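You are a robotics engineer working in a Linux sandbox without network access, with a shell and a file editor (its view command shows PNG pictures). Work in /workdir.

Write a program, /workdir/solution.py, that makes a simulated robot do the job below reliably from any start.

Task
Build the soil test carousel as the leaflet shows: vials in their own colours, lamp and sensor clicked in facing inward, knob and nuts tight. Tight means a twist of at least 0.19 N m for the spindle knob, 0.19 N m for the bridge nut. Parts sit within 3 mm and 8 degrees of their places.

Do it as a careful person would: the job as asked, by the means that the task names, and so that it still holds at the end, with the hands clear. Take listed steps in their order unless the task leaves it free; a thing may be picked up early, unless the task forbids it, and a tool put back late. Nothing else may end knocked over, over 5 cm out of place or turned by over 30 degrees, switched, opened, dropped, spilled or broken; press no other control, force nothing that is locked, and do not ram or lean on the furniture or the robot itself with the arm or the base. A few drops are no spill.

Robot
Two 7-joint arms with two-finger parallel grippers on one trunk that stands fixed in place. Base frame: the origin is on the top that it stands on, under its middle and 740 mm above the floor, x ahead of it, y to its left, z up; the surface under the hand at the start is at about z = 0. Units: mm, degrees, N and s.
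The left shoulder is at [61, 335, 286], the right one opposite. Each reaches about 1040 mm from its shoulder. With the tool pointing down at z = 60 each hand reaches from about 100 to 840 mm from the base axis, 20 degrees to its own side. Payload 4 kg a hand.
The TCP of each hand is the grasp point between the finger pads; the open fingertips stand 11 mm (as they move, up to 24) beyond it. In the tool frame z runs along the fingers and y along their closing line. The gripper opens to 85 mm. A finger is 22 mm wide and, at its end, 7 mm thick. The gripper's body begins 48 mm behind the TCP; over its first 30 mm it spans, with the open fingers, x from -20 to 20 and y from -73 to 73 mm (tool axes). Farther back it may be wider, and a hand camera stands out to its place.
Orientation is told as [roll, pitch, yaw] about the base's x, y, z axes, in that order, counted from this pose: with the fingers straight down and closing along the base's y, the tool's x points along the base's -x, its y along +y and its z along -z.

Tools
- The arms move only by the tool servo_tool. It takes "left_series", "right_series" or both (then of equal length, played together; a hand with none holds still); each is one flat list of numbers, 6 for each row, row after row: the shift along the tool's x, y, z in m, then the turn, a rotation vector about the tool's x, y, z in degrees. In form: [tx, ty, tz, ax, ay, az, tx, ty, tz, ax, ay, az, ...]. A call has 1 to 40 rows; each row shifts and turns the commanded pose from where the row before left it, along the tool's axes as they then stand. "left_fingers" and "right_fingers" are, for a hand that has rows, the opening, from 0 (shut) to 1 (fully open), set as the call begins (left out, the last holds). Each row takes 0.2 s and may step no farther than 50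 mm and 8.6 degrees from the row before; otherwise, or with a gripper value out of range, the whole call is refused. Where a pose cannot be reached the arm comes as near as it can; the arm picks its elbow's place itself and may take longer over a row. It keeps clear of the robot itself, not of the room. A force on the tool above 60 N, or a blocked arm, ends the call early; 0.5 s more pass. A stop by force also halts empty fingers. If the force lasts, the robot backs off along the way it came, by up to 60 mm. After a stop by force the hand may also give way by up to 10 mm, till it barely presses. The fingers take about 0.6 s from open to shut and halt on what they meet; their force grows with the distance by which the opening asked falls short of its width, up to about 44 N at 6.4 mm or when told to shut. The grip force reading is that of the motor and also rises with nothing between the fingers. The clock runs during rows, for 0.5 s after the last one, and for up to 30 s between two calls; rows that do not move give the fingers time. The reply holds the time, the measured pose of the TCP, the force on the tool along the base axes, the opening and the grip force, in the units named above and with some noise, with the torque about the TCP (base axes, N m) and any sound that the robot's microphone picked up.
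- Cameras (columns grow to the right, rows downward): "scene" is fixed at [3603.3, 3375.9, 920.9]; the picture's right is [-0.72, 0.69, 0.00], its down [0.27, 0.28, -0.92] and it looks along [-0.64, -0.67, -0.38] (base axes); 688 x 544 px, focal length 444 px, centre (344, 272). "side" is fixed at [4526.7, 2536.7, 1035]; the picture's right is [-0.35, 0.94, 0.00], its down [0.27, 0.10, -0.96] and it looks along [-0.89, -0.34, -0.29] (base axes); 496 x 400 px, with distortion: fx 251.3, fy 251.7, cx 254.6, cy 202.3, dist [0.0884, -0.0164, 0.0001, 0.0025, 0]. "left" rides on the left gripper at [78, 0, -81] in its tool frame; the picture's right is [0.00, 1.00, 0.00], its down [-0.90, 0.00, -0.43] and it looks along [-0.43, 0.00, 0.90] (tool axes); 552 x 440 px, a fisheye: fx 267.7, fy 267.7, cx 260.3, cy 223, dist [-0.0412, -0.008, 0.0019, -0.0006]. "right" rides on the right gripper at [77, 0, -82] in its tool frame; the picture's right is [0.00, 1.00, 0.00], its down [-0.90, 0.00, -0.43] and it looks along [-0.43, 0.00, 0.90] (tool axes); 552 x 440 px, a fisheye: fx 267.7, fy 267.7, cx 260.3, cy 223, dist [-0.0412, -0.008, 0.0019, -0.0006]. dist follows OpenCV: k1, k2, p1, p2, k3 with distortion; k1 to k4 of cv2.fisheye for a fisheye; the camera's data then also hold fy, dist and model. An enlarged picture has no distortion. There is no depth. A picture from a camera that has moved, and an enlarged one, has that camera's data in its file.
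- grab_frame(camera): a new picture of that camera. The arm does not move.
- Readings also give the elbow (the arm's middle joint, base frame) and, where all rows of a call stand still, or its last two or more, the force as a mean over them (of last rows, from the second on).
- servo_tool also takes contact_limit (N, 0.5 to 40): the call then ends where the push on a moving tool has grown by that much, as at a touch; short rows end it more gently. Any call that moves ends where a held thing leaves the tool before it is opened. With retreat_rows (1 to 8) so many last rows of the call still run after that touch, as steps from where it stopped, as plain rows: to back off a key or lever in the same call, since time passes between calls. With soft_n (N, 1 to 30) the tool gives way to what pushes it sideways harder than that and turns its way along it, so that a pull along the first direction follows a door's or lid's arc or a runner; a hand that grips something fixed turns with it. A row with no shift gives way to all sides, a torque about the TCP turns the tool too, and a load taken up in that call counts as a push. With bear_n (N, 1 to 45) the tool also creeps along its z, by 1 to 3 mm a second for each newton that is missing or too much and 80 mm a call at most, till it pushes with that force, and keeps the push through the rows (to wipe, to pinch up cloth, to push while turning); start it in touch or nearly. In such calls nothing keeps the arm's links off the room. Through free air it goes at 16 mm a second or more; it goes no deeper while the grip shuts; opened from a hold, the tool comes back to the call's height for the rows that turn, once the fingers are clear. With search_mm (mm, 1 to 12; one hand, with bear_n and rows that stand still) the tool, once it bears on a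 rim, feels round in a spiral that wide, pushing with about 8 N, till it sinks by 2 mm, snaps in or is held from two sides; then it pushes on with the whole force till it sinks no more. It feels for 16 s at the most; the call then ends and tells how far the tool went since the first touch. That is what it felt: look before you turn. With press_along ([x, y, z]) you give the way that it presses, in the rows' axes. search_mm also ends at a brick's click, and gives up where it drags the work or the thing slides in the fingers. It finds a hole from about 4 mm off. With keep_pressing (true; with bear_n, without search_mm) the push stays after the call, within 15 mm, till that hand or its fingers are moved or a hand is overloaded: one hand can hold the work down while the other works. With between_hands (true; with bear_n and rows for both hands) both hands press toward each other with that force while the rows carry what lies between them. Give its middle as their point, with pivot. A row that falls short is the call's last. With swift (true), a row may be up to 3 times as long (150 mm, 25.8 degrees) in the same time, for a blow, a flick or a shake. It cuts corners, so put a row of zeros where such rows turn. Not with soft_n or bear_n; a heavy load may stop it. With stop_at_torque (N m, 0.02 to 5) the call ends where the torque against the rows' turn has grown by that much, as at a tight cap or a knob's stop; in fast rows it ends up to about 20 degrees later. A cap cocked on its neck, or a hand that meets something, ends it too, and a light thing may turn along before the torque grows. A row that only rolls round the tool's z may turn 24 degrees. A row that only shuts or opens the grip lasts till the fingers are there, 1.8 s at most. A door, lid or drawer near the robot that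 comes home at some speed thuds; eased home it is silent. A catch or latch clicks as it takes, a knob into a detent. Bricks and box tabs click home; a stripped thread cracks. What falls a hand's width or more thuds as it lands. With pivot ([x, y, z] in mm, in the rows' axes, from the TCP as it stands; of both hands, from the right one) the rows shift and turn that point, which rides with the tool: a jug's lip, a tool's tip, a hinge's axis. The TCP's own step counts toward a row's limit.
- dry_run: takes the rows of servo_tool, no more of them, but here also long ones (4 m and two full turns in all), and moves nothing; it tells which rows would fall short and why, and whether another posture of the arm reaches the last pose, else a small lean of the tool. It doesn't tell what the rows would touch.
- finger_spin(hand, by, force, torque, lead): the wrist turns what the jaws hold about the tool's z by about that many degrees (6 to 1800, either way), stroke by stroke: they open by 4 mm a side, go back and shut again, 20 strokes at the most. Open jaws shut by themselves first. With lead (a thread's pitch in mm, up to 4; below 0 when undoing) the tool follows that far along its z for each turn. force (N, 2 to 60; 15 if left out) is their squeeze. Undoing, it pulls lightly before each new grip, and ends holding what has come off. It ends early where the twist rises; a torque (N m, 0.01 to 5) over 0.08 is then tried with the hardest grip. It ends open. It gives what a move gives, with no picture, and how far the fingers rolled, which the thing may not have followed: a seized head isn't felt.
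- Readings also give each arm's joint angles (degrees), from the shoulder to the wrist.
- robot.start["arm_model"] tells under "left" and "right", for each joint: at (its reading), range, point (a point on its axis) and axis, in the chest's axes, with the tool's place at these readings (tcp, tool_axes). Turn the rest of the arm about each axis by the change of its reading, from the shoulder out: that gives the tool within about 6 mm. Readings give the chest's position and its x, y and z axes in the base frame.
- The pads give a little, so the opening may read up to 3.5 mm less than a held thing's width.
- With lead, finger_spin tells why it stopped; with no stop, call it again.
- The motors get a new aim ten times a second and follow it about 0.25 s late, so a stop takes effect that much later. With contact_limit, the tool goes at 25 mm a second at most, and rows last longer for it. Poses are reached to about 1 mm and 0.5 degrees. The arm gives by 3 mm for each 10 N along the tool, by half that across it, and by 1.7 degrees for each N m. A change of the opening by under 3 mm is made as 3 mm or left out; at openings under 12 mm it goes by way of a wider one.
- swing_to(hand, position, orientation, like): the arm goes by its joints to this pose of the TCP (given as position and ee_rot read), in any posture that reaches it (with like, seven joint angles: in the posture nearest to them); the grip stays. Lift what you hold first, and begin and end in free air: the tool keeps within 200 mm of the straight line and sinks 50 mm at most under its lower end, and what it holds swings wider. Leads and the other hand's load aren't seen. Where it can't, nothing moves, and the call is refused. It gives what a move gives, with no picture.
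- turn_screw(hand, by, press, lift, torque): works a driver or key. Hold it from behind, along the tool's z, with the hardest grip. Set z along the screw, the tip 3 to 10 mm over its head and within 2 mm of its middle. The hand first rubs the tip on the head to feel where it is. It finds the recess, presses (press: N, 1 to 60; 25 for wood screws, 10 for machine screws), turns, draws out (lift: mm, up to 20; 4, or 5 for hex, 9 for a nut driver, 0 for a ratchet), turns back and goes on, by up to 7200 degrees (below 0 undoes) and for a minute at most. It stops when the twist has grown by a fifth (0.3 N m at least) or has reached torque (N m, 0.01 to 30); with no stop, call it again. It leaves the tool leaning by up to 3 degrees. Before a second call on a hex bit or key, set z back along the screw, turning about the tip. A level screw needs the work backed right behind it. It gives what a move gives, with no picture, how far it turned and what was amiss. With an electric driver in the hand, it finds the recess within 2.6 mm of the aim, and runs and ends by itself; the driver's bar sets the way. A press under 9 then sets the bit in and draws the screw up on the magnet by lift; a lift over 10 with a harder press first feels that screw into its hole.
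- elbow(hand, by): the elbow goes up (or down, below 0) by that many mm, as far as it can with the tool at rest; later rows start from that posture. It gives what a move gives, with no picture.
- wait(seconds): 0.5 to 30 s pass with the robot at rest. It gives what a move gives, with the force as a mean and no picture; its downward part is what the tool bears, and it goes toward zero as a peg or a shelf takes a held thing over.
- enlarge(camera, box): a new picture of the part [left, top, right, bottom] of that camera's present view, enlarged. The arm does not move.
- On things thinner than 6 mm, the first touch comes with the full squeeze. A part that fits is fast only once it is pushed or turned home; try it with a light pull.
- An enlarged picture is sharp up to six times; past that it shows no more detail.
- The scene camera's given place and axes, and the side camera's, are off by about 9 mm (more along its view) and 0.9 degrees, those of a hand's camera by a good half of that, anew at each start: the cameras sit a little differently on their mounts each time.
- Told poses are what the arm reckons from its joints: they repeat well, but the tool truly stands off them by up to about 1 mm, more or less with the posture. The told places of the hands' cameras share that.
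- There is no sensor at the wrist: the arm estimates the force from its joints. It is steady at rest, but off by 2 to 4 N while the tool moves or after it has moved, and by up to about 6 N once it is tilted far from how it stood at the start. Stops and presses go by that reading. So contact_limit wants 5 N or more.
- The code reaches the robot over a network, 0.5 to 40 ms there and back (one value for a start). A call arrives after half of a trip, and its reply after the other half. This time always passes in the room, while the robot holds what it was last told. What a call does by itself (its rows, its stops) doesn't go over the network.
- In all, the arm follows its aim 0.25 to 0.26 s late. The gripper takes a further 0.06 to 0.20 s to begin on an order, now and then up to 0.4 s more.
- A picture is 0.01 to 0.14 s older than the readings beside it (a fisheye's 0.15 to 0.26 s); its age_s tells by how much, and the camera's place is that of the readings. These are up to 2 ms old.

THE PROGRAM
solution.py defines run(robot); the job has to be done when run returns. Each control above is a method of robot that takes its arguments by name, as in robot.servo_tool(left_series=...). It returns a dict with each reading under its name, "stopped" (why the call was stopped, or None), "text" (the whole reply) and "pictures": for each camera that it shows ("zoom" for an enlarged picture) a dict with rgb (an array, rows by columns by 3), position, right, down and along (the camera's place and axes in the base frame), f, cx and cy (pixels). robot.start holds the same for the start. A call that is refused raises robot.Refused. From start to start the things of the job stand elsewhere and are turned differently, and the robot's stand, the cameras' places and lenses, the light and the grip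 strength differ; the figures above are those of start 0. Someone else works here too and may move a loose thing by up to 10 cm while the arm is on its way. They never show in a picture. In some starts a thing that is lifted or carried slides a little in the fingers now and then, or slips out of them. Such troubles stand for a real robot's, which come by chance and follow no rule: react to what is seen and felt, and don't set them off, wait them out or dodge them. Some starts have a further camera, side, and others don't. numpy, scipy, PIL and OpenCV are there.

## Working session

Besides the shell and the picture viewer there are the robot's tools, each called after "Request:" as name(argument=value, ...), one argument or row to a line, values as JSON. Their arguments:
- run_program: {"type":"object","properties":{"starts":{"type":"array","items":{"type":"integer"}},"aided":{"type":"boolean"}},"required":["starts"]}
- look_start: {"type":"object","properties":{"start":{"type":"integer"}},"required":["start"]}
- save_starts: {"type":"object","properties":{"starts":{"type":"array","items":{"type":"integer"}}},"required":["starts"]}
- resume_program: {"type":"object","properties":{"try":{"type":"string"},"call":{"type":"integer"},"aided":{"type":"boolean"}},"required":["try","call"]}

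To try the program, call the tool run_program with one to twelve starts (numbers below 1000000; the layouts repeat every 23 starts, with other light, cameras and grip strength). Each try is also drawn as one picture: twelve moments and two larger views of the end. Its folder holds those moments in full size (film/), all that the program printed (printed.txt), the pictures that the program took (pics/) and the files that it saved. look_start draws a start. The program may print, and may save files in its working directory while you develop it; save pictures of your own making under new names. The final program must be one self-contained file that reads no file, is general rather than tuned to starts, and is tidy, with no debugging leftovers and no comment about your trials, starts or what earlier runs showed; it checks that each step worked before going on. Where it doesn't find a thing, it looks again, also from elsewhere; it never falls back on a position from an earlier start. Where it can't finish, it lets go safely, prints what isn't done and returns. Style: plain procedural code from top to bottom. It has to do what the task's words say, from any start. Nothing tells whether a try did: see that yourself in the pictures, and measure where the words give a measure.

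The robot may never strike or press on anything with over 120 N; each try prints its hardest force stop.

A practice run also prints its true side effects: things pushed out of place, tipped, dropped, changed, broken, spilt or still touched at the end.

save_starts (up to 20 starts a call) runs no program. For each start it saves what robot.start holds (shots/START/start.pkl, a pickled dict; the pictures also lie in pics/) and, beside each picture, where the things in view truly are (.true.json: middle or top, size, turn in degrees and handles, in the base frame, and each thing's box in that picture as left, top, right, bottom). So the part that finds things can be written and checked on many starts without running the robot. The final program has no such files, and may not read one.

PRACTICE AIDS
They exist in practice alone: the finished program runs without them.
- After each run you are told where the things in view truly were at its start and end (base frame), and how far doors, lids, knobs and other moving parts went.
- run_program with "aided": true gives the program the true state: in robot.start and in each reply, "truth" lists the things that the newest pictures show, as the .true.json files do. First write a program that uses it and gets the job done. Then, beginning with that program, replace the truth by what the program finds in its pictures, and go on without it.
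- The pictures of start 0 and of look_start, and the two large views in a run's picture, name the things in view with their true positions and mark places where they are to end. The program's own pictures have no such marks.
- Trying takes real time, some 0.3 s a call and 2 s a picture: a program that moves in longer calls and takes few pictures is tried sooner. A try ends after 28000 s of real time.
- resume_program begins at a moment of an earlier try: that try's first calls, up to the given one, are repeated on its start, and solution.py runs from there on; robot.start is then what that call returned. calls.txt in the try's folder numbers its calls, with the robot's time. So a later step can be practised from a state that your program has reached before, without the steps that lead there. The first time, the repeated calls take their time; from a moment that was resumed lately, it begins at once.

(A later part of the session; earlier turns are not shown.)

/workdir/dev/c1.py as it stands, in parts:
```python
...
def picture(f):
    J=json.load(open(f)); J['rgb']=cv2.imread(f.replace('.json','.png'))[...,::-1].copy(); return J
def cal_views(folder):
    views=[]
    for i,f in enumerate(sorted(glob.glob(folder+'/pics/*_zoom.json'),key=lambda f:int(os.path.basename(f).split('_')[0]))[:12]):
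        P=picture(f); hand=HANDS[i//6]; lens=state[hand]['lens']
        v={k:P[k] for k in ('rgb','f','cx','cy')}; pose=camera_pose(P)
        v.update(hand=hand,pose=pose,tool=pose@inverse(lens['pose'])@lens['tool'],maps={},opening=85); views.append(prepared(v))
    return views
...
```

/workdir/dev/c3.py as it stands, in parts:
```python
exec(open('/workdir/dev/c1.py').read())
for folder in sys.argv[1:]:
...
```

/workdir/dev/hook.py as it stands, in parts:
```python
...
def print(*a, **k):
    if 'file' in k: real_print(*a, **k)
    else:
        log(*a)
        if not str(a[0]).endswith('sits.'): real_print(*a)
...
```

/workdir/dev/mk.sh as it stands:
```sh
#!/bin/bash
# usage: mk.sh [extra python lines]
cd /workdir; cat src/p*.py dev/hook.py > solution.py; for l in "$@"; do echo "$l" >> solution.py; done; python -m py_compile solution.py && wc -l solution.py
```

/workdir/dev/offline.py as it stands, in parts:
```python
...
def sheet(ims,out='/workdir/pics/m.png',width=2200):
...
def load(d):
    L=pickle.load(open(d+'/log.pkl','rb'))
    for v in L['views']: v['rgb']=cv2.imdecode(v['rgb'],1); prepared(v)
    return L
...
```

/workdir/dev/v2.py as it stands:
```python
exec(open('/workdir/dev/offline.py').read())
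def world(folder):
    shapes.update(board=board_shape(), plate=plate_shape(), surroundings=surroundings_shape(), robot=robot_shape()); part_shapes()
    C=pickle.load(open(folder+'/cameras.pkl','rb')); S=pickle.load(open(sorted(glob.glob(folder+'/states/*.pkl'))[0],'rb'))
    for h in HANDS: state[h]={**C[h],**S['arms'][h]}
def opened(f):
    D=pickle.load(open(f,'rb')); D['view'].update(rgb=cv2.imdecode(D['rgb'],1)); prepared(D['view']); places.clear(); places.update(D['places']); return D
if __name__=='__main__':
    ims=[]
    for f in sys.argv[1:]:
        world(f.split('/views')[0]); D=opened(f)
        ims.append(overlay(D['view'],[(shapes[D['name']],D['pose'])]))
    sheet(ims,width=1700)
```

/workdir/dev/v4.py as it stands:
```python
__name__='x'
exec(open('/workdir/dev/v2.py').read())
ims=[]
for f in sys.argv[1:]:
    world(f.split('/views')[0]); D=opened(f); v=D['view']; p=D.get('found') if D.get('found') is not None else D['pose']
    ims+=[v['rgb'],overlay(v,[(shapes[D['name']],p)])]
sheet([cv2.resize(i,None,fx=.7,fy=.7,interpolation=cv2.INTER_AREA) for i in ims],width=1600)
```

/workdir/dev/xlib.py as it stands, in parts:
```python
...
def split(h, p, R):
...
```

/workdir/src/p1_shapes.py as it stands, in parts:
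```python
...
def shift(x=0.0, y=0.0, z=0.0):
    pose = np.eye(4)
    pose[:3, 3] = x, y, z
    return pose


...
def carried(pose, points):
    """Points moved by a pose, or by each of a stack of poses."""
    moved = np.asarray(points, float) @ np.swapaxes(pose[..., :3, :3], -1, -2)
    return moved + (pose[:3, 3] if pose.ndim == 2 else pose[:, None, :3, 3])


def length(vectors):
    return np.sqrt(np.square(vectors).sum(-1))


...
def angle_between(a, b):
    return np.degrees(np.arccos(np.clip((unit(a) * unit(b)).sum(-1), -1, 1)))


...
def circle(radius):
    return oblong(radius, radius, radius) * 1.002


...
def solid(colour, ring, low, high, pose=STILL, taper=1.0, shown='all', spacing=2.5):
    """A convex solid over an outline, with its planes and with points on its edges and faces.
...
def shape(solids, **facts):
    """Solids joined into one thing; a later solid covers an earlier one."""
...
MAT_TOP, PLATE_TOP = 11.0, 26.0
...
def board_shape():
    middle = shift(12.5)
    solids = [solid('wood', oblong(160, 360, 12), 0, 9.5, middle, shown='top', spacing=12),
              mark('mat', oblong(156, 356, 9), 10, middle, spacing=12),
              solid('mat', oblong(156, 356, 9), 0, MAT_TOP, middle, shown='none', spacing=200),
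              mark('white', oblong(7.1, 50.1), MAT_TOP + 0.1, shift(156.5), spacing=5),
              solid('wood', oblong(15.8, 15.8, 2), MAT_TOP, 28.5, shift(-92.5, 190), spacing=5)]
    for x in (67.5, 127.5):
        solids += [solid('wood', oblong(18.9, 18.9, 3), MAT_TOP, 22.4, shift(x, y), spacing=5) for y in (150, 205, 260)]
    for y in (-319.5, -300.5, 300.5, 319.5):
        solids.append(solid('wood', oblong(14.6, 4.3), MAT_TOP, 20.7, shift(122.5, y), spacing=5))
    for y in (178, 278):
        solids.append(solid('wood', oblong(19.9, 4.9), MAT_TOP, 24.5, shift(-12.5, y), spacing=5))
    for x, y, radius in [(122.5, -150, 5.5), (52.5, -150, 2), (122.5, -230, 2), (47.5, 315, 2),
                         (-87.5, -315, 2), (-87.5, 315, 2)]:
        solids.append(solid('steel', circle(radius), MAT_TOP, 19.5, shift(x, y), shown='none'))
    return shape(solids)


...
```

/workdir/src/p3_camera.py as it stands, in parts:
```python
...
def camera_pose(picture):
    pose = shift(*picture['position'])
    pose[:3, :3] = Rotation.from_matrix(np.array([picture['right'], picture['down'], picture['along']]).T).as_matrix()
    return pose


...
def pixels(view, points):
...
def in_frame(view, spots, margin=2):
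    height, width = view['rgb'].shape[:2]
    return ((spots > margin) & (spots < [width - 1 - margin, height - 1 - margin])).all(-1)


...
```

```bash
cd /workdir; time OMP_NUM_THREADS=1 timeout 550 python dev/s1.py runs/017_start6 | cut -c1-70; dev/mk.sh
```

```text
start6 bearing | test carousel empty [-0.12  0.08] [-2.4  1.4 -5.7] 1
start6 carousel | test knob empty [-0.25  0.2 ] [ 0.7 -1.8  1.4] 0
start6 carousel | test red vial empty [-0.19  0.17] [3.7 0.5 0.4] 14
start6 carousel | test blue vial empty [-0.21  0.25] [ 0.2 -4.5  2.8] 
start6 knob | test green vial empty [-0.18  0.46] [22.1 -3.2  7.9] 20
start6 knob | test orange vial empty [-0.19  0.21] [ 4.3 -2.5 -3.4] 0
start6 lamp | test spacer 1 empty [0 0] None None
start6 sensor | test spacer 2 empty [0 0] None None
start6 spacer 1 | test spacer 1 TRUE [0.06 0.53] [ 0.   0.5 -0.1] 0
start6 spacer 1 | test nut 1 empty [-0.64  0.12] [-0.3  0.6 -0.9] 0
start6 spacer 2 | test spacer 2 TRUE [0.01 0.57] [ 0.5 -0.4 -0.6] 0
start6 spacer 2 | test bridge empty [0 0] None None
start6 bridge | test nut 1 empty [-0.43  0.18] [-0.5 -1.9  0.9] 0
start6 bridge | test nut 2 empty [-0.2   0.24] [ 0.1 -0.8 -1.7] 0
start6 bridge | test funnel empty [-0.36  0.12] [0.5 0.8 2.8] 0
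start6 nut 1 | test nut 1 TRUE [0.2  0.46] [0.  0.4 0.6] 0
start6 nut 2 | test nut 2 TRUE [0.12 0.45] [-0.3 -0.5 -0.4] 0
1891 solution.py
real	0m6.671s
user	0m5.847s
sys	0m0.441s
```

Request:
run_program(
  starts=[48,55,56,58,59,60],
)

```text
start 48: the program ran to its end; ended at 2101 s after 969 calls; force stops 0; side effects: none; picture: runs/020_start48/film.png
truly, at the start (base frame, mm): spindle bearing middle [672.0, 263.0, 17.0], turned 142.0 degrees; vial carousel middle [719.0, 115.0, 35.0], turned 172.0 degrees; red vial middle [153.0, 48.0, 37.0], turned 73.0 degrees; orange vial middle [360.0, 224.0, 37.0], turned -145.0 degrees; yellow vial middle [171.0, 388.0, 9.0], turned 173.0 degrees; green vial middle [365.0, 353.0, 37.0], turned -16.0 degrees; blue vial middle [258.0, 71.0, 37.0], turned -180.0 degrees; purple vial middle [211.0, 255.0, 37.0], turned 25.0 degrees; long spacer middle [815.0, 100.0, 52.0], turned -180.0 degrees; long spacer middle [185.0, 100.0, 52.0], turned -180.0 degrees; funnel bridge middle [272.0, 175.0, 29.0], turned -180.0 degrees; feed funnel middle [355.0, 98.0, 26.0], turned -103.0 degrees; spindle knob middle [564.0, 334.0, 23.0], turned -82.0 degrees; test lamp middle [746.0, 287.0, 26.0], turned -145.0 degrees; colour sensor middle [137.0, 207.0, 20.0], turned -180.0 degrees; bridge nut middle [732.0, 346.0, 23.0], turned -176.0 degrees
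truly, at the end (base frame, mm): spindle bearing middle [500.0, 188.0, 32.0], turned -2.0 degrees; vial carousel middle [500.0, 188.0, 62.0], turned 179.0 degrees; red vial middle [500.0, 148.0, 68.0], turned -5.0 degrees; orange vial middle [467.0, 170.0, 68.0], turned 3.0 degrees; yellow vial middle [468.0, 208.0, 68.0], turned 71.0 degrees; green vial middle [501.0, 227.0, 68.0], turned -40.0 degrees; blue vial middle [535.0, 207.0, 68.0], turned -117.0 degrees; purple vial middle [534.0, 167.0, 68.0], turned -15.0 degrees; long spacer middle [575.0, 149.0, 66.0], turned -156.0 degrees; long spacer middle [426.0, 148.0, 66.0], turned -62.0 degrees; funnel bridge middle [501.0, 149.0, 111.0], turned -180.0 degrees; feed funnel middle [501.0, 149.0, 125.0], turned 17.0 degrees; spindle knob middle [500.0, 188.0, 98.0], turned -119.0 degrees; test lamp middle [576.0, 214.0, 53.0], turned 180.0 degrees; colour sensor middle [425.0, 214.0, 53.0], turned -180.0 degrees; bridge nut middle [574.0, 149.0, 127.0], turned 14.0 degrees
The carousel is built.
calls 969 time 2100.9 cpu 163 MB 499

start 55: the program ran to its end; ended at 1951 s after 919 calls; force stops 0; side effects: none; picture: runs/020_start55/film.png
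truly, at the start (base frame, mm): spindle bearing middle [768.0, -304.0, 14.0], turned 67.0 degrees; vial carousel middle [525.0, -385.0, 35.0], turned 115.0 degrees; red vial middle [770.0, -3.0, 26.0], turned 127.0 degrees; orange vial middle [715.0, -50.0, 37.0], turned 90.0 degrees; yellow vial middle [768.0, 175.0, 26.0], turned -81.0 degrees; green vial middle [623.0, 83.0, 37.0], turned -14.0 degrees; blue vial middle [738.0, 117.0, 37.0], turned -138.0 degrees; purple vial middle [476.0, 59.0, 37.0], turned 64.0 degrees; long spacer middle [500.0, -515.0, 52.0], turned 90.0 degrees; long spacer middle [500.0, 115.0, 52.0], turned 90.0 degrees; funnel bridge middle [575.0, 28.0, 29.0], turned 90.0 degrees; feed funnel middle [475.0, -50.0, 37.0], turned -156.0 degrees; spindle knob middle [730.0, -194.0, 23.0], turned 11.0 degrees; test lamp middle [582.0, -553.0, 26.0], turned -111.0 degrees; colour sensor middle [780.0, 62.0, 17.0], turned 0.0 degrees; bridge nut middle [692.0, -602.0, 12.0], turned -174.0 degrees
truly, at the end (base frame, mm): spindle bearing middle [588.0, -200.0, 32.0], turned -107.0 degrees; vial carousel middle [589.0, -200.0, 62.0], turned 89.0 degrees; red vial middle [550.0, -199.0, 68.0], turned 64.0 degrees; orange vial middle [570.0, -166.0, 68.0], turned 30.0 degrees; yellow vial middle [609.0, -166.0, 68.0], turned -101.0 degrees; green vial middle [628.0, -200.0, 68.0], turned 92.0 degrees; blue vial middle [608.0, -234.0, 68.0], turned -57.0 degrees; purple vial middle [569.0, -233.0, 68.0], turned 46.0 degrees; long spacer middle [549.0, -273.0, 66.0], turned 105.0 degrees; long spacer middle [549.0, -126.0, 66.0], turned 135.0 degrees; funnel bridge middle [550.0, -199.0, 111.0], turned 90.0 degrees; feed funnel middle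 [550.0, -200.0, 125.0], turned 160.0 degrees; spindle knob middle [588.0, -200.0, 98.0], turned 154.0 degrees; test lamp middle [614.0, -275.0, 53.0], turned 90.0 degrees; colour sensor middle [614.0, -124.0, 53.0], turned 90.0 degrees; bridge nut middle [549.0, -274.0, 127.0], turned -48.0 degrees
The carousel is built.
calls 919 time 1951.0 cpu 152 MB 492

start 56: the program ran to its end; ended at 1257 s after 634 calls; force stops 0; side effects: none; picture: runs/020_start56/film.png
truly, at the start (base frame, mm): spindle bearing middle [513.0, 69.0, 17.0], turned -112.0 degrees; vial carousel middle [715.0, 119.0, 35.0], turned -176.0 degrees; red vial middle [343.0, 127.0, 37.0], turned -70.0 degrees; orange vial middle [223.0, 345.0, 37.0], turned 101.0 degrees; yellow vial middle [247.0, 68.0, 37.0], turned -1.0 degrees; green vial middle [144.0, 387.0, 9.0], turned -174.0 degrees; blue vial middle [107.0, 152.0, 26.0], turned 172.0 degrees; purple vial middle [145.0, 176.0, 37.0], turned 34.0 degrees; long spacer middle [815.0, 100.0, 52.0], turned -180.0 degrees; long spacer middle [185.0, 100.0, 52.0], turned -180.0 degrees; funnel bridge middle [272.0, 175.0, 29.0], turned -180.0 degrees; feed funnel middle [133.0, 63.0, 26.0], turned 1.0 degrees; spindle knob middle [792.0, 369.0, 12.0], turned 52.0 degrees; test lamp middle [883.0, 207.0, 15.0], turned -102.0 degrees; colour sensor middle [102.0, 234.0, 13.0], turned 24.0 degrees; bridge nut middle [900.0, 347.0, 12.0], turned 167.0 degrees
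truly, at the end (base frame, mm): spindle bearing middle [500.0, 188.0, 32.0], turned -123.0 degrees; vial carousel middle [500.0, 188.0, 62.0], turned 179.0 degrees; red vial middle [500.0, 149.0, 68.0], turned 170.0 degrees; orange vial middle [466.0, 169.0, 68.0], turned -86.0 degrees; yellow vial middle [468.0, 208.0, 68.0], turned -1.0 degrees; green vial middle [144.0, 387.0, 9.0], turned -174.0 degrees; blue vial middle [535.0, 208.0, 68.0], turned -59.0 degrees; purple vial middle [534.0, 168.0, 68.0], turned 95.0 degrees; long spacer middle [185.0, 100.0, 52.0], turned -180.0 degrees; funnel bridge middle [272.0, 175.0, 29.0], turned -180.0 degrees; feed funnel middle [133.0, 63.0, 26.0], turned 1.0 degrees; spindle knob middle [500.0, 188.0, 98.0], turned 142.0 degrees; test lamp middle [883.0, 207.0, 15.0], turned -102.0 degrees; colour sensor middle [102.0, 234.0, 13.0], turned 24.0 degrees; bridge nut middle [900.0, 347.0, 12.0], turned 167.0 degrees; bridge nut middle [701.0, 148.0, 23.0], turned -61.0 degrees
Not done: green vial, lamp, sensor, spacer 1, spacer 2, bridge, nut 1, nut 2, funnel.
calls 634 time 1257.2 cpu 141 MB 499

start 58: the program ran to its end; ended at 1935 s after 859 calls; force stops 0; side effects: none; picture: runs/020_start58/film.png
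truly, at the start (base frame, mm): spindle bearing middle [708.0, -312.0, 17.0], turned -61.0 degrees; vial carousel middle [475.0, -335.0, 35.0], turned 115.0 degrees; red vial middle [576.0, 78.0, 37.0], turned -95.0 degrees; orange vial middle [674.0, 227.0, 26.0], turned -105.0 degrees; yellow vial middle [611.0, 235.0, 26.0], turned 163.0 degrees; green vial middle [487.0, 146.0, 37.0], turned 72.0 degrees; blue vial middle [709.0, 30.0, 37.0], turned 176.0 degrees; purple vial middle [482.0, 222.0, 26.0], turned 54.0 degrees; long spacer middle [450.0, -465.0, 52.0], turned 90.0 degrees; long spacer middle [450.0, 165.0, 52.0], turned 90.0 degrees; funnel bridge middle [525.0, 78.0, 29.0], turned 90.0 degrees; feed funnel middle [422.0, 101.0, 37.0], turned -153.0 degrees; spindle knob middle [683.0, -126.0, 23.0], turned -49.0 degrees; test lamp middle [675.0, -538.0, 15.0], turned 92.0 degrees; colour sensor middle [700.0, 117.0, 24.0], turned -88.0 degrees; bridge nut middle [573.0, -466.0, 23.0], turned -45.0 degrees
truly, at the end (base frame, mm): spindle bearing middle [538.0, -151.0, 32.0], turned 114.0 degrees; vial carousel middle [539.0, -151.0, 62.0], turned 88.0 degrees; red vial middle [501.0, -149.0, 68.0], turned -166.0 degrees; orange vial middle [521.0, -116.0, 68.0], turned -53.0 degrees; yellow vial middle [560.0, -117.0, 68.0], turned 148.0 degrees; green vial middle [578.0, -152.0, 68.0], turned 67.0 degrees; blue vial middle [558.0, -185.0, 68.0], turned 77.0 degrees; purple vial middle [518.0, -184.0, 68.0], turned -124.0 degrees; long spacer middle [500.0, -225.0, 66.0], turned 127.0 degrees; long spacer middle [500.0, -77.0, 66.0], turned 159.0 degrees; funnel bridge middle [499.0, -150.0, 111.0], turned 90.0 degrees; feed funnel middle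 [500.0, -150.0, 125.0], turned -175.0 degrees; spindle knob middle [538.0, -151.0, 98.0], turned 153.0 degrees; test lamp middle [564.0, -226.0, 53.0], turned 90.0 degrees; colour sensor middle [564.0, -75.0, 53.0], turned 90.0 degrees; bridge nut middle [499.0, -225.0, 127.0], turned -2.0 degrees
The carousel is built.
calls 859 time 1935.0 cpu 149 MB 494

start 59: the program ran to its end; ended at 1933 s after 1129 calls; force stops 0; side effects: none; picture: runs/020_start59/film.png
truly, at the start (base frame, mm): spindle bearing middle [404.0, 336.0, 17.0], turned 120.0 degrees; vial carousel middle [685.0, 125.0, 35.0], turned -155.0 degrees; red vial middle [141.0, 209.0, 37.0], turned 129.0 degrees; orange vial middle [356.0, 116.0, 37.0], turned -17.0 degrees; yellow vial middle [114.0, 256.0, 9.0], turned 90.0 degrees; green vial middle [248.0, 357.0, 37.0], turned -66.0 degrees; blue vial middle [96.0, 231.0, 26.0], turned 93.0 degrees; purple vial middle [319.0, 341.0, 37.0], turned 135.0 degrees; long spacer middle [815.0, 100.0, 52.0], turned -180.0 degrees; long spacer middle [185.0, 100.0, 52.0], turned -180.0 degrees; funnel bridge middle [272.0, 175.0, 29.0], turned -180.0 degrees; feed funnel middle [262.0, 83.0, 26.0], turned 38.0 degrees; spindle knob middle [708.0, 373.0, 12.0], turned -168.0 degrees; test lamp middle [909.0, 260.0, 15.0], turned 25.0 degrees; colour sensor middle [170.0, 59.0, 24.0], turned 162.0 degrees; bridge nut middle [859.0, 245.0, 23.0], turned 164.0 degrees
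truly, at the end (base frame, mm): spindle bearing middle [500.0, 188.0, 32.0], turned 151.0 degrees; vial carousel middle [500.0, 188.0, 62.0], turned 179.0 degrees; red vial middle [500.0, 149.0, 68.0], turned 123.0 degrees; orange vial middle [467.0, 170.0, 68.0], turned 143.0 degrees; yellow vial middle [467.0, 209.0, 68.0], turned -107.0 degrees; green vial middle [501.0, 228.0, 68.0], turned -58.0 degrees; blue vial middle [535.0, 207.0, 68.0], turned 65.0 degrees; purple vial middle [534.0, 168.0, 68.0], turned -169.0 degrees; long spacer middle [575.0, 149.0, 67.0], turned -83.0 degrees; long spacer middle [426.0, 149.0, 67.0], turned -40.0 degrees; funnel bridge middle [612.0, 110.0, 23.0], turned 28.0 degrees; feed funnel middle [262.0, 83.0, 26.0], turned 37.0 degrees; spindle knob middle [500.0, 188.0, 98.0], turned 62.0 degrees; test lamp middle [576.0, 214.0, 53.0], turned -180.0 degrees; colour sensor middle [425.0, 214.0, 53.0], turned 180.0 degrees; bridge nut middle [859.0, 245.0, 23.0], turned 164.0 degrees
Not done: bridge, nut 1, nut 2, funnel.
calls 1129 time 1933.5 cpu 176 MB 493

start 60: the program ran to its end; ended at 1906 s after 881 calls; force stops 0; side effects: none; picture: runs/020_start60/film.png
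truly, at the start (base frame, mm): spindle bearing middle [711.0, -263.0, 17.0], turned -136.0 degrees; vial carousel middle [525.0, -385.0, 35.0], turned 115.0 degrees; red vial middle [461.0, -8.0, 37.0], turned 161.0 degrees; orange vial middle [686.0, 58.0, 37.0], turned 7.0 degrees; yellow vial middle [588.0, 157.0, 37.0], turned -106.0 degrees; green vial middle [689.0, 197.0, 26.0], turned 63.0 degrees; blue vial middle [513.0, -41.0, 37.0], turned -64.0 degrees; purple vial middle [491.0, 68.0, 37.0], turned 63.0 degrees; long spacer middle [500.0, -515.0, 52.0], turned 90.0 degrees; long spacer middle [500.0, 115.0, 52.0], turned 90.0 degrees; funnel bridge middle [575.0, 28.0, 29.0], turned 90.0 degrees; feed funnel middle [512.0, 181.0, 26.0], turned -17.0 degrees; spindle knob middle [758.0, -397.0, 23.0], turned 10.0 degrees; test lamp middle [682.0, -432.0, 26.0], turned -144.0 degrees; colour sensor middle [747.0, 114.0, 25.0], turned -154.0 degrees; bridge nut middle [594.0, -527.0, 23.0], turned -34.0 degrees
truly, at the end (base frame, mm): spindle bearing middle [588.0, -200.0, 32.0], turned -115.0 degrees; vial carousel middle [589.0, -200.0, 62.0], turned 89.0 degrees; red vial middle [550.0, -199.0, 68.0], turned -180.0 degrees; orange vial middle [571.0, -166.0, 68.0], turned -63.0 degrees; yellow vial middle [610.0, -167.0, 68.0], turned 159.0 degrees; green vial middle [628.0, -201.0, 68.0], turned 21.0 degrees; blue vial middle [608.0, -235.0, 68.0], turned -59.0 degrees; purple vial middle [569.0, -233.0, 68.0], turned 72.0 degrees; long spacer middle [549.0, -274.0, 66.0], turned -175.0 degrees; long spacer middle [550.0, -127.0, 66.0], turned -117.0 degrees; funnel bridge middle [550.0, -200.0, 111.0], turned -90.0 degrees; feed funnel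 middle [550.0, -201.0, 125.0], turned 35.0 degrees; spindle knob middle [588.0, -200.0, 98.0], turned 156.0 degrees; test lamp middle [615.0, -275.0, 53.0], turned 90.0 degrees; colour sensor middle [615.0, -124.0, 53.0], turned 90.0 degrees; bridge nut middle [549.0, -274.0, 127.0], turned 4.0 degrees
The carousel is built.
calls 881 time 1906.5 cpu 162 MB 491
```

```bash
cd /workdir
stat -c "%n %y" runs/020_start48/solution.py runs/020_start*/log.txt | cut -c1-50; python dev/sum.py runs/020_start* | cut -c1-150
```

```text
runs/020_start48/solution.py 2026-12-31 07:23:19.6
runs/020_start48/log.txt 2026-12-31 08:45:33.89973
runs/020_start55/log.txt 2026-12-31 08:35:09.31170
runs/020_start56/log.txt 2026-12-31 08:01:14.48760
runs/020_start58/log.txt 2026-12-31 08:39:45.20771
runs/020_start59/log.txt 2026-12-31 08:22:55.43988
runs/020_start60/log.txt 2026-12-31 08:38:51.90808
== runs/020_start48 {'yellow vial': 4, 'lamp': 3, 'sensor': 3, 'funnel': 2}
    | [2 9s] SWING right [-68.5, 6.6, 0.4, 97.8, -0.1, 75.3, 38.6] None
   [458 921s]   grasp yellow vial 44/64 x1.6 y-0.0 z4.7 a7.2
   yellow vial | [483 958s]     l [ 16.5 -43.8 169.6] [-0.3, 8.3, 123.4] w 0.0 stopped in row 8 (left hand): the held thing left the tool; the command
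   yellow vial | [484 962s] FIND ['yellow vial'] [544.6 205.3  20. ]
   [586 1129s]   grasp lamp 48/72 x2.2 y-0.4 z-3.2 a0.1
   [714 1333s]   grasp sensor 74/162 x1.9 y0.0 z0.2 a-0.3
   [762 1400s]   grasp spacer 1 50/93 x-1.2 y0.6 z-0.6 a8.8
   [794 1454s]   grasp spacer 2 43/110 x-0.3 y-0.1 z-0.8 a-4.7
   [798 1462s]   grasp spacer 2 45/109 x-0.4 y0.3 z0.2 a-2.6
   [860 1552s]   grasp nut 1 31/71 x-1.6 y-0.2 z1.9 a-1.1
   dry refusals 0 | ['[969 2101s] The carousel is built.']
== runs/020_start55 {'bearing': 2, 'lamp': 3, 'sensor': 2, 'nut 2': 2}
    | [2 9s] SWING right [-66.1, 6.9, 3.1, 97.6, -0.5, 75.6, 39.4] None
   [308 506s]   grasp knob 40/77 x-1.3 y0.0 z1.2 a-0.6
   [563 1068s]   grasp lamp 75/140 x-1.7 y0.1 z0.1 a-0.8
   [639 1177s]   grasp sensor 47/65 x-3.4 y-0.3 z2.5 a6.6
   [670 1224s]   grasp sensor 48/71 x-1.0 y0.5 z1.5 a0.0
   [719 1292s]   grasp spacer 1 56/110 x-0.5 y-0.1 z-0.4 a-4.3
   [817 1434s]   grasp nut 1 28/72 x-0.8 y0.1 z4.0 a-1.0
   nut 2 | [848 1673s]   BAR left (48.8,404.3,32.1 t180.0)
   dry refusals 0 | ['[919 1951s] The carousel is built.']
== runs/020_start56 {'knob': 2}
    | [2 9s] SWING right [-68.8, 6.8, -0.2, 97.6, 0.1, 75.5, 38.4] None
   [277 474s]   grasp knob 30/58 x-0.7 y-0.5 z1.2 a-0.3
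   green vial | [469 950s]   BAR left (209.9,358.5,26.9 t136.6)
   nut 2 | [634 1257s] Not done: green vial, lamp, sensor, spacer 1, spacer 2, bridge, nut 1, nut 2, funnel.
   dry refusals 1 | ['[634 1257s] Not done: green vial, lamp, sensor, spacer 1, spacer 2, bridge, nut 1, nut 2, funnel.']
== runs/020_start58 {'yellow vial': 2, 'lamp': 3, 'sensor': 2}
   [345 767s]   misfit yellow vial [ 4.1 -2.4  0. ]
   [537 1048s]   grasp lamp 49/72 x2.4 y-0.7 z0.2 a-0.8
   sensor | [593 1132s] SWING right [-67.7, 6.8, 1.0, 97.5, 0.1, 75.7, 38.8] None
   [680 1277s]   grasp spacer 1 58/111 x-2.3 y-0.0 z0.9 a10.2
   [806 1677s]   grasp nut 2 29/77 x-0.1 y-0.4 z2.0 a-0.8
   dry refusals 0 | ['[859 1935s] The carousel is built.']
== runs/020_start59 {'bearing': 2, 'carousel': 2, 'blue vial': 2, 'yellow vial': 3, 'lamp': 2, 'sensor': 3}
    | [2 9s] SWING right [-67.5, 6.6, 1.5, 97.7, -0.3, 75.4, 39.1] None
   bearing | [193 345s]     l [ 14.6   6.1 142.5] [-0.2, -0.4, 153.9] w 0.0 stopped in row 8 (left hand): the held thing left the tool; the commanded 
   bearing | [194 348s] FIND ['bearing'] [493.4 202.6  20. ]
   carousel | [282 465s]     l [ -40.9 -123.3  190.6] [0.1, 0.2, 166.8] w 0.0 stopped in row 6 (left hand): the held thing left the tool; the commande
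   carousel | [283 467s] FIND ['carousel'] [623.2 146.9  20. ]
   [407 840s]   grasp orange vial 77/144 x-2.0 y0.0 z-0.2 a0.0
   [522 1013s]   grasp blue vial 69/130 x-2.1 y0.2 z-0.2 a0.2
   bridge | [564 1086s] FIND ['bridge'] [709.7  147.84  99.26]
   nut 2 | [711 1302s]     l [120.3 -70.7  74. ] [0.6, -25.5, -93.7] w 0.0 stopped in row 14 (left hand): the held thing left the tool; the commanded 
   nut 2 | [712 1306s] FIND ['nut 2'] [570.4 307.9  20. ]
   [746 1356s]   grasp yellow vial 65/103 x-2.5 y0.2 z7.1 a-1.7
   [932 1635s]   grasp sensor 46/54 x0.8 y0.3 z-2.2 a-0.0
   [1004 1742s]   grasp spacer 1 49/97 x0.2 y-0.5 z-0.6 a13.3
   spacer 2 | [1129 1934s] Not done: bridge, nut 1, nut 2, funnel.
   dry refusals 0 | ['[1129 1934s] Not done: bridge, nut 1, nut 2, funnel.']
== runs/020_start60 {'lamp': 2, 'sensor': 5}
   [239 386s]   misfit bearing [ 1.1 -2.1  0. ]
   [548 1046s]   grasp sensor 50/66 x-2.3 y-0.4 z1.1 a-0.0
   sensor | [573 1081s]     r [  27.  -241.2   65.1] [-18.2, 34.2, -133.1] w 0.0 stopped in row 21 (right hand): the held thing left the tool; the com
   sensor | [574 1087s] FIND ['sensor'] [ 616.  -441.1   20. ]
   [631 1168s]   grasp sensor 33/56 x2.0 y-0.3 z0.2 a-1.0
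   [654 1201s]   grasp sensor 48/70 x-0.3 y0.5 z1.3 a0.1
   [736 1325s]   grasp spacer 2 47/97 x-0.5 y0.5 z1.0 a-2.6
   [767 1374s]   grasp bridge 126/213 x-0.5 y-0.6 z0.8 a-2.6
   dry refusals 0 | ['[881 1906s] The carousel is built.']
```

```bash
cd /workdir; cat > dev/p1.py <<'EOF'
exec(open('/workdir/dev/c1.py').read())
folder='runs/017_start6'; world(folder)
S=pickle.load(open(folder+'/states/1198.pkl','rb')); B=S['places']['board']
ims=[]
for pin in [(-87.5,-315),(-87.5,315),(122.5,-230),(47.5,315),(52.5,-150),(122.5,-150)]:
    c=carried(B,[*pin,11]); best=[]
    for f in glob.glob(folder+'/pics/*_zoom.json'):
        n=int(os.path.basename(f).split('_')[0])
        if n<930: continue
        J=json.load(open(f)); v=dict(J,pose=camera_pose(J),hand='right',rgb=np.zeros((500,500,3)))
        if in_frame(v,pixels(v,c),50): best.append((-np.sin(np.radians(angle_between(v['pose'][:3,3]-c,Z)))*v['f']/length(v['pose'][:3,3]-c),f))
    for _,f in sorted(best)[:2]:
        P=picture(f); v=dict(P,pose=camera_pose(P),hand='right'); u=pixels(v,c+np.arange(0,51,10)[:,None]*Z)
        x,y=u[2].astype(int); im=np.pad(P['rgb'],((60,60),(60,60),(0,0)))[y:y+120,x:x+120]; im=cv2.resize(im,None,fx=3,fy=3,interpolation=cv2.INTER_CUBIC)
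        for q in u: cv2.circle(im,tuple(((q-[x-60,y-60])*3+[25,0]).astype(int)),2,(255,0,255),-1)
        cv2.putText(im,str(pin),(5,20),0,.6,(255,255,0),1); ims.append(im)
sheet(ims,width=1450)
EOF
python dev/p1.py
```

```text
(no output)
```

View /workdir/pics/m.png

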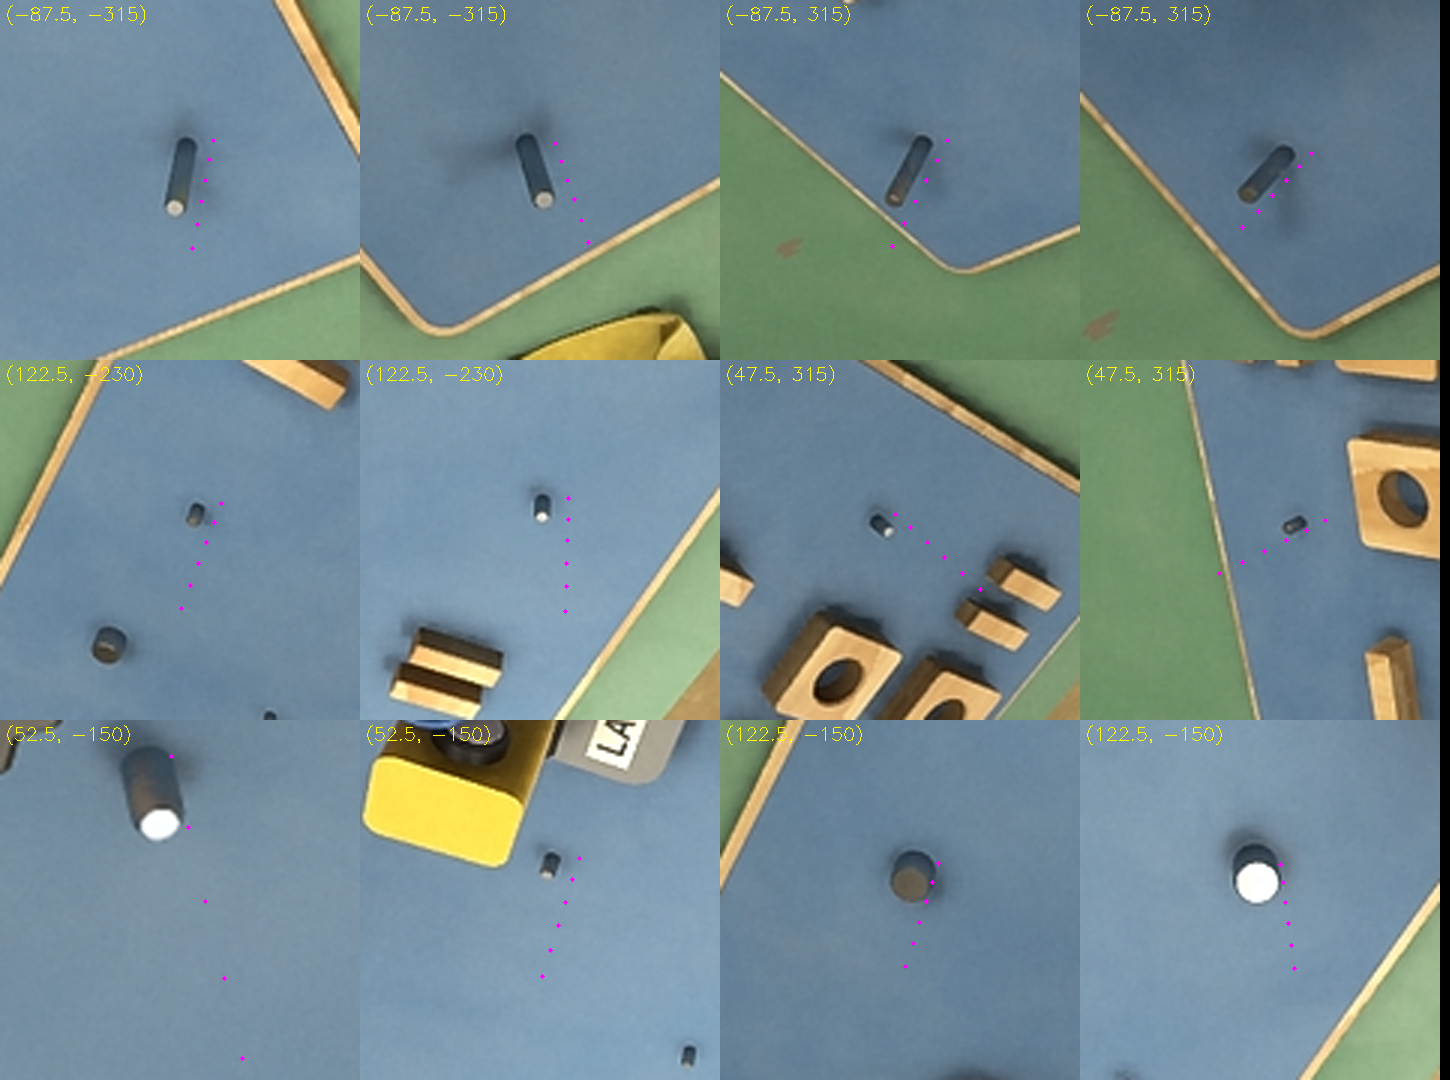

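```bash
cd /workdir; python - <<'EOF'
def sub(f,a,b):
    s=open(f).read(); assert a in s,(f,a); open(f,'w').write(s.replace(a,b))
sub('src/p1_shapes.py',"""    for x, y, radius in [(122.5, -150, 5.5), (52.5, -150, 2), (122.5, -230, 2), (47.5, 315, 2),
                         (-87.5, -315, 2), (-87.5, 315, 2)]:
        solids.append(solid('steel', circle(radius), MAT_TOP, 19.5, shift(x, y), shown='none'))
""","""    for x, y, radius, top in [(122.5, -150, 5.5, 20), (52.5, -150, 2, 20), (122.5, -230, 2, 20), (47.5, 315, 2, 20),
                              (-87.5, -315, 2.5, 47), (-87.5, 315, 2.5, 47)]:
        solids.append(solid('steel', circle(radius), MAT_TOP, top, shift(x, y), shown='none'))
""")
EOF
awk '{n=substr($1,2)+0} n>=465' runs/020_start56/log.txt | grep -v "follow_plate" | sed -E 's/ +/ /g' | cut -c1-200 | grep -v "L[0-9]\|contact_limit" | head -40; echo; grep "MOVE\|FIND\|search bridge\|search nut 2" runs/020_start59/log.txt | awk '{n=substr($1,2)+0} n>=520' | sed -E 's/ +/ /g' | cut -c1-170
```

```text
[468 950s] search orange vial 2 (-18.9,34.3,41.3 t0.0) [0.21 0.67] 57.0
[468 950s] misfit orange vial [0.9 0. 0. ]
[468 950s] The orange vial sits.
[468 950s] MOVE green vial left upright cost 5.8 lean 43/45 w18/33 grasp [-17.3 0. 39.3] from (171.6,353.1,8.5 t88.4) to (120.3,-90.0,10.4 t0.0) cpu 99
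[469 950s] DRY left hand would fall short: row 14 (row 14: the arm would meet the robot's body; short by 26.0 mm and 0.0 degrees; another posture of the arm reaches the last pose)
[469 950s] BAR left (209.9,358.5,26.9 t136.6)
[469 950s] MOVE nut 2 left upright cost 4.3 lean 30/30 w25/40 grasp [ 7. 0. 30.2] from (121.9,334.9,10.7 t0.0) to (-39.5,-200.4,10.6 t0.0) cpu 101
[472 957s] fit drift_of 38/71 d [ 0.53 0.28 -0.34] rot [ 0.1 -0.2 0.1]
[478 963s] l {} [121.6 326.9 40.7] [-0.2, -30.3, 178.4] F [0.7, -1.8, 0.1] w 25.2 
[483 972s] grasp nut 2 40/81 x-1.1 y-0.6 z-0.2 a-0.3
[495 992s] search nut 2 2 (-39.0,-200.8,11.2 t0.0) [0.47 0.47] 115.0
[501 1007s] search green vial 2 (172.0,353.5,7.6 t88.2) [0.78 0.7 ] 21.2
[507 1017s] search green vial 2 (171.9,353.6,7.1 t88.0) [0.77 0.71] 23.1
[512 1026s] search green vial 2 (172.0,353.7,7.1 t88.0) [0.79 0.7 ] 21.7
[517 1036s] search green vial 2 (171.6,353.4,7.2 t88.1) [0.79 0.71] 26.3
[522 1046s] search green vial 2 (171.8,353.8,7.4 t88.2) [0.79 0.7 ] 22.2
[528 1056s] search green vial 2 (172.0,353.6,6.8 t88.0) [0.78 0.7 ] 21.5
[533 1065s] search green vial 2 (171.9,353.6,7.3 t88.1) [0.79 0.69] 22.3
[538 1075s] search green vial 2 (171.9,353.6,7.1 t88.0) [0.77 0.7 ] 22.3
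[543 1084s] search green vial 2 (172.0,353.6,7.1 t88.1) [0.78 0.7 ] 50.9
[548 1093s] search green vial 2 (171.7,353.6,7.1 t88.0) [0.79 0.7 ] 24.4
[553 1103s] search green vial 2 (171.9,353.5,7.0 t88.1) [0.76 0.7 ] 25.0
[558 1112s] search green vial 2 (171.9,353.7,7.2 t88.0) [0.75 0.7 ] 22.7
[563 1121s] search green vial 2 (172.1,353.6,7.1 t88.1) [0.77 0.7 ] 38.8
[568 1131s] search green vial 2 (172.0,353.6,7.1 t88.0) [0.76 0.7 ] 23.2
[573 1140s] search green vial 2 (172.1,353.6,7.1 t88.0) [0.77 0.7 ] 23.8
[578 1150s] search green vial 2 (172.0,353.6,7.5 t88.1) [0.76 0.7 ] 22.2
[583 1159s] search green vial 2 (172.0,353.7,7.2 t88.1) [0.78 0.7 ] 23.2
[588 1168s] search green vial 2 (172.1,353.6,7.1 t88.0) [0.77 0.7 ] 22.9
[593 1178s] search green vial 2 (172.1,353.8,7.0 t88.0) [0.76 0.7 ] 22.5
[598 1187s] search green vial 2 (172.1,353.7,7.0 t87.9) [0.78 0.71] 24.6
[603 1196s] search green vial 2 (172.0,353.8,7.0 t88.0) [0.75 0.7 ] 26.1
[608 1206s] search green vial 2 (171.9,353.8,7.0 t88.0) [0.77 0.7 ] 22.3
[613 1215s] search green vial 2 (171.9,353.7,7.0 t88.0) [0.77 0.71] 26.0
[618 1225s] search green vial 2 (172.0,353.6,7.0 t87.9) [0.77 0.7 ] 22.0
[623 1234s] search green vial 2 (171.9,353.5,7.4 t88.2) [0.77 0.7 ] 23.5
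[628 1244s] search green vial 2 (171.9,353.7,7.1 t88.0) [0.79 0.7 ] 28.0
[633 1253s] search green vial 2 (171.8,353.6,7.3 t88.2) [0.79 0.7 ] 21.8
[634 1257s] Not done: green vial, lamp, sensor, spacer 1, spacer 2, bridge, nut 1, nut 2, funnel.

[534 1030s] MOVE bridge left lying cost 12.4 lean 30/60 w28/43 grasp [ -0. -21.1 16. ] from (-12.9,228.5,33.1 t180.0) to (-43.1,-211.8,98.7 t90.0) cpu 106
[561 1078s] search bridge 2 (-42.6,-211.0,98.3 t90.1) [-0.22 0.54] 104.2
[564 1086s] search bridge 3 (-42.5,-211.2,98.4 t90.1) [-0.25 0.58] 107.8
[564 1086s] FIND ['bridge'] [709.7 147.84 99.26]
[573 1098s] search bridge 3 None [0 0] 0.0
[603 1137s] search bridge 10 None [0 0] 0.0
[691 1268s] search bridge 28 (-77.5,-115.0,-1.6 t0.0) [0.34 0.65] 35.0
[697 1279s] search bridge 2 (-79.9,-112.6,25.0 t138.9) [0.87 0.56] 73.9
[700 1284s] search bridge 3 (-75.4,-110.1,19.3 t41.0) [0.85 0.57] 58.7
[700 1284s] MOVE nut 2 left upright cost 4.3 lean 30/30 w25/40 grasp [ 8.5 0. 32.8] from (169.7,339.5,10.9 t0.0) to (70.4,-209.7,10.6 t0.0) cpu 118
[712 1306s] FIND ['nut 2'] [570.4 307.9 20. ]
[721 1318s] search nut 2 3 (151.2,11.4,22.3 t89.1) [0.27 0.64] 124.5
[727 1325s] search nut 2 2 (150.9,11.6,23.8 t90.1) [0.33 0.57] 25.9
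[733 1337s] MOVE yellow vial left lying cost 11.4 lean 33/30 w18/26 grasp [21.1 0. 9.8] from (68.3,359.5,11.9 t90.5) to (44.2,-209.7,19.9 t90.0) cpu 121
[760 1375s] MOVE yellow vial left upright cost 5.5 lean 37/52 w18/33 grasp [-17.7 0. 35.8] from (39.9,-209.4,19.9 t88.7) to (120.2,-89.6,10.4 t0.0) cpu 124
[783 1410s] MOVE yellow vial left seat cost 0.6 lean 0/0 w18/33 grasp [ 0. 0. 51.4] from (119.7,-88.5,10.7 t0.0) to (19.4,33.8,41.9 t0.0) cpu 127
[811 1450s] MOVE lamp left upright cost 6.2 lean 45/45 w30/45 grasp [ 0. 14. 36.] from (83.3,-432.3,12.5 t90.3) to (68.2,-211.0,10.7 t0.0) cpu 130
[837 1490s] MOVE lamp left seat cost 1.1 lean 0/0 w30/45 grasp [ 0. -0. 65.7] from (68.8,-210.3,11.8 t0.0) to (26.2,-78.0,27.0 t0.0) cpu 133
[887 1553s] MOVE sensor right lying cost 12.1 lean 12/0 w52/67 grasp [ 2. -18.8 26. ] from (-120.8,354.5,21.6 t77.5) to (-62.7,243.4,27.9 t90.0) cpu 139
[915 1603s] MOVE sensor left upright cost 5.5 lean 39/38 w30/45 grasp [ -0. -10.3 35.2] from (-65.8,244.3,20.8 t77.4) to (19.0,-257.3,10.7 t0.0) cpu 142
[944 1652s] MOVE sensor left seat cost 1.0 lean 10/10 w30/45 grasp [-0. -2.9 62.5] from (19.7,-257.0,11.1 t0.0) to (26.2,78.0,27.0 t0.0) cpu 145
[989 1717s] MOVE spacer 1 left seat cost 1.0 lean 20/20 w18/33 grasp [-7. 0. 58.2] from (-89.1,-314.8,91.2 t180.0) to (-38.8,-74.0,26.0 t0.0) cpu 153
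[1026 1774s] MOVE spacer 2 left seat cost 0.6 lean 0/0 w18/33 grasp [ 0. 0. 61.4] from (-87.3,314.9,10.8 t0.0) to (-38.8,74.0,26.0 t0.0) cpu 159
[1063 1837s] search bridge 2 (-76.2,-110.4,19.9 t41.0) [0.86 0.56] 50.6
[1068 1844s] search bridge 2 (-75.9,-110.5,19.4 t40.6) [0.87 0.58] 69.8
[1073 1850s] search bridge 2 (-75.8,-110.2,19.8 t40.7) [0.86 0.58] 69.0
[1078 1857s] search bridge 2 (-75.9,-110.0,19.6 t40.7) [0.87 0.57] 71.6
[1083 1864s] search bridge 2 (-76.6,-110.0,19.8 t40.7) [0.87 0.58] 71.3
[1088 1870s] search bridge 2 (-75.7,-110.3,19.6 t40.8) [0.87 0.57] 70.7
[1093 1877s] search bridge 2 (-76.1,-110.4,19.9 t40.8) [0.87 0.58] 70.9
[1098 1884s] search bridge 2 (-75.9,-110.0,19.6 t40.7) [0.86 0.57] 73.6
[1103 1891s] search bridge 2 (-75.9,-110.4,20.0 t40.7) [0.87 0.58] 74.7
[1108 1897s] search bridge 2 (-76.0,-110.2,19.8 t40.8) [0.86 0.56] 68.5
[1113 1904s] search bridge 2 (-76.0,-110.3,19.9 t40.8) [0.87 0.57] 72.8
[1118 1911s] search bridge 2 (-75.9,-110.0,19.5 t40.7) [0.87 0.58] 72.1
[1123 1918s] search bridge 2 (-76.0,-110.4,19.7 t40.7) [0.87 0.58] 71.5
[1128 1924s] search bridge 2 (-76.0,-110.6,19.9 t40.7) [0.87 0.58] 72.2
```

```bash
cd /workdir; ls runs/020_start56/views | tail -3; python dev/v4.py runs/020_start56/views/06{30,33}_examine.pkl 2>&1 | tail -1; python - <<'EOF'
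import cv2,numpy as np,glob
a=cv2.imread('/workdir/pics/m.png')[:,:1600]
f=sorted(glob.glob('/workdir/runs/020_start56/pics/0[45]*_zoom.png'))
ims=[cv2.resize(cv2.imread(x),(533,533)) for x in f[2:5]]
b=np.hstack(ims); b=np.pad(b,((0,0),(0,1600-b.shape[1]),(0,0)))
cv2.imwrite('/workdir/pics/m.png',np.vstack([a,b])); print(f[:8])
EOF
```

```text
0628_examine.pkl
0630_examine.pkl
0633_examine.pkl
['/workdir/runs/020_start56/pics/040_zoom.png', '/workdir/runs/020_start56/pics/044_zoom.png', '/workdir/runs/020_start56/pics/048_zoom.png', '/workdir/runs/020_start56/pics/052_zoom.png', '/workdir/runs/020_start56/pics/055_zoom.png', '/workdir/runs/020_start56/pics/059_zoom.png']
```

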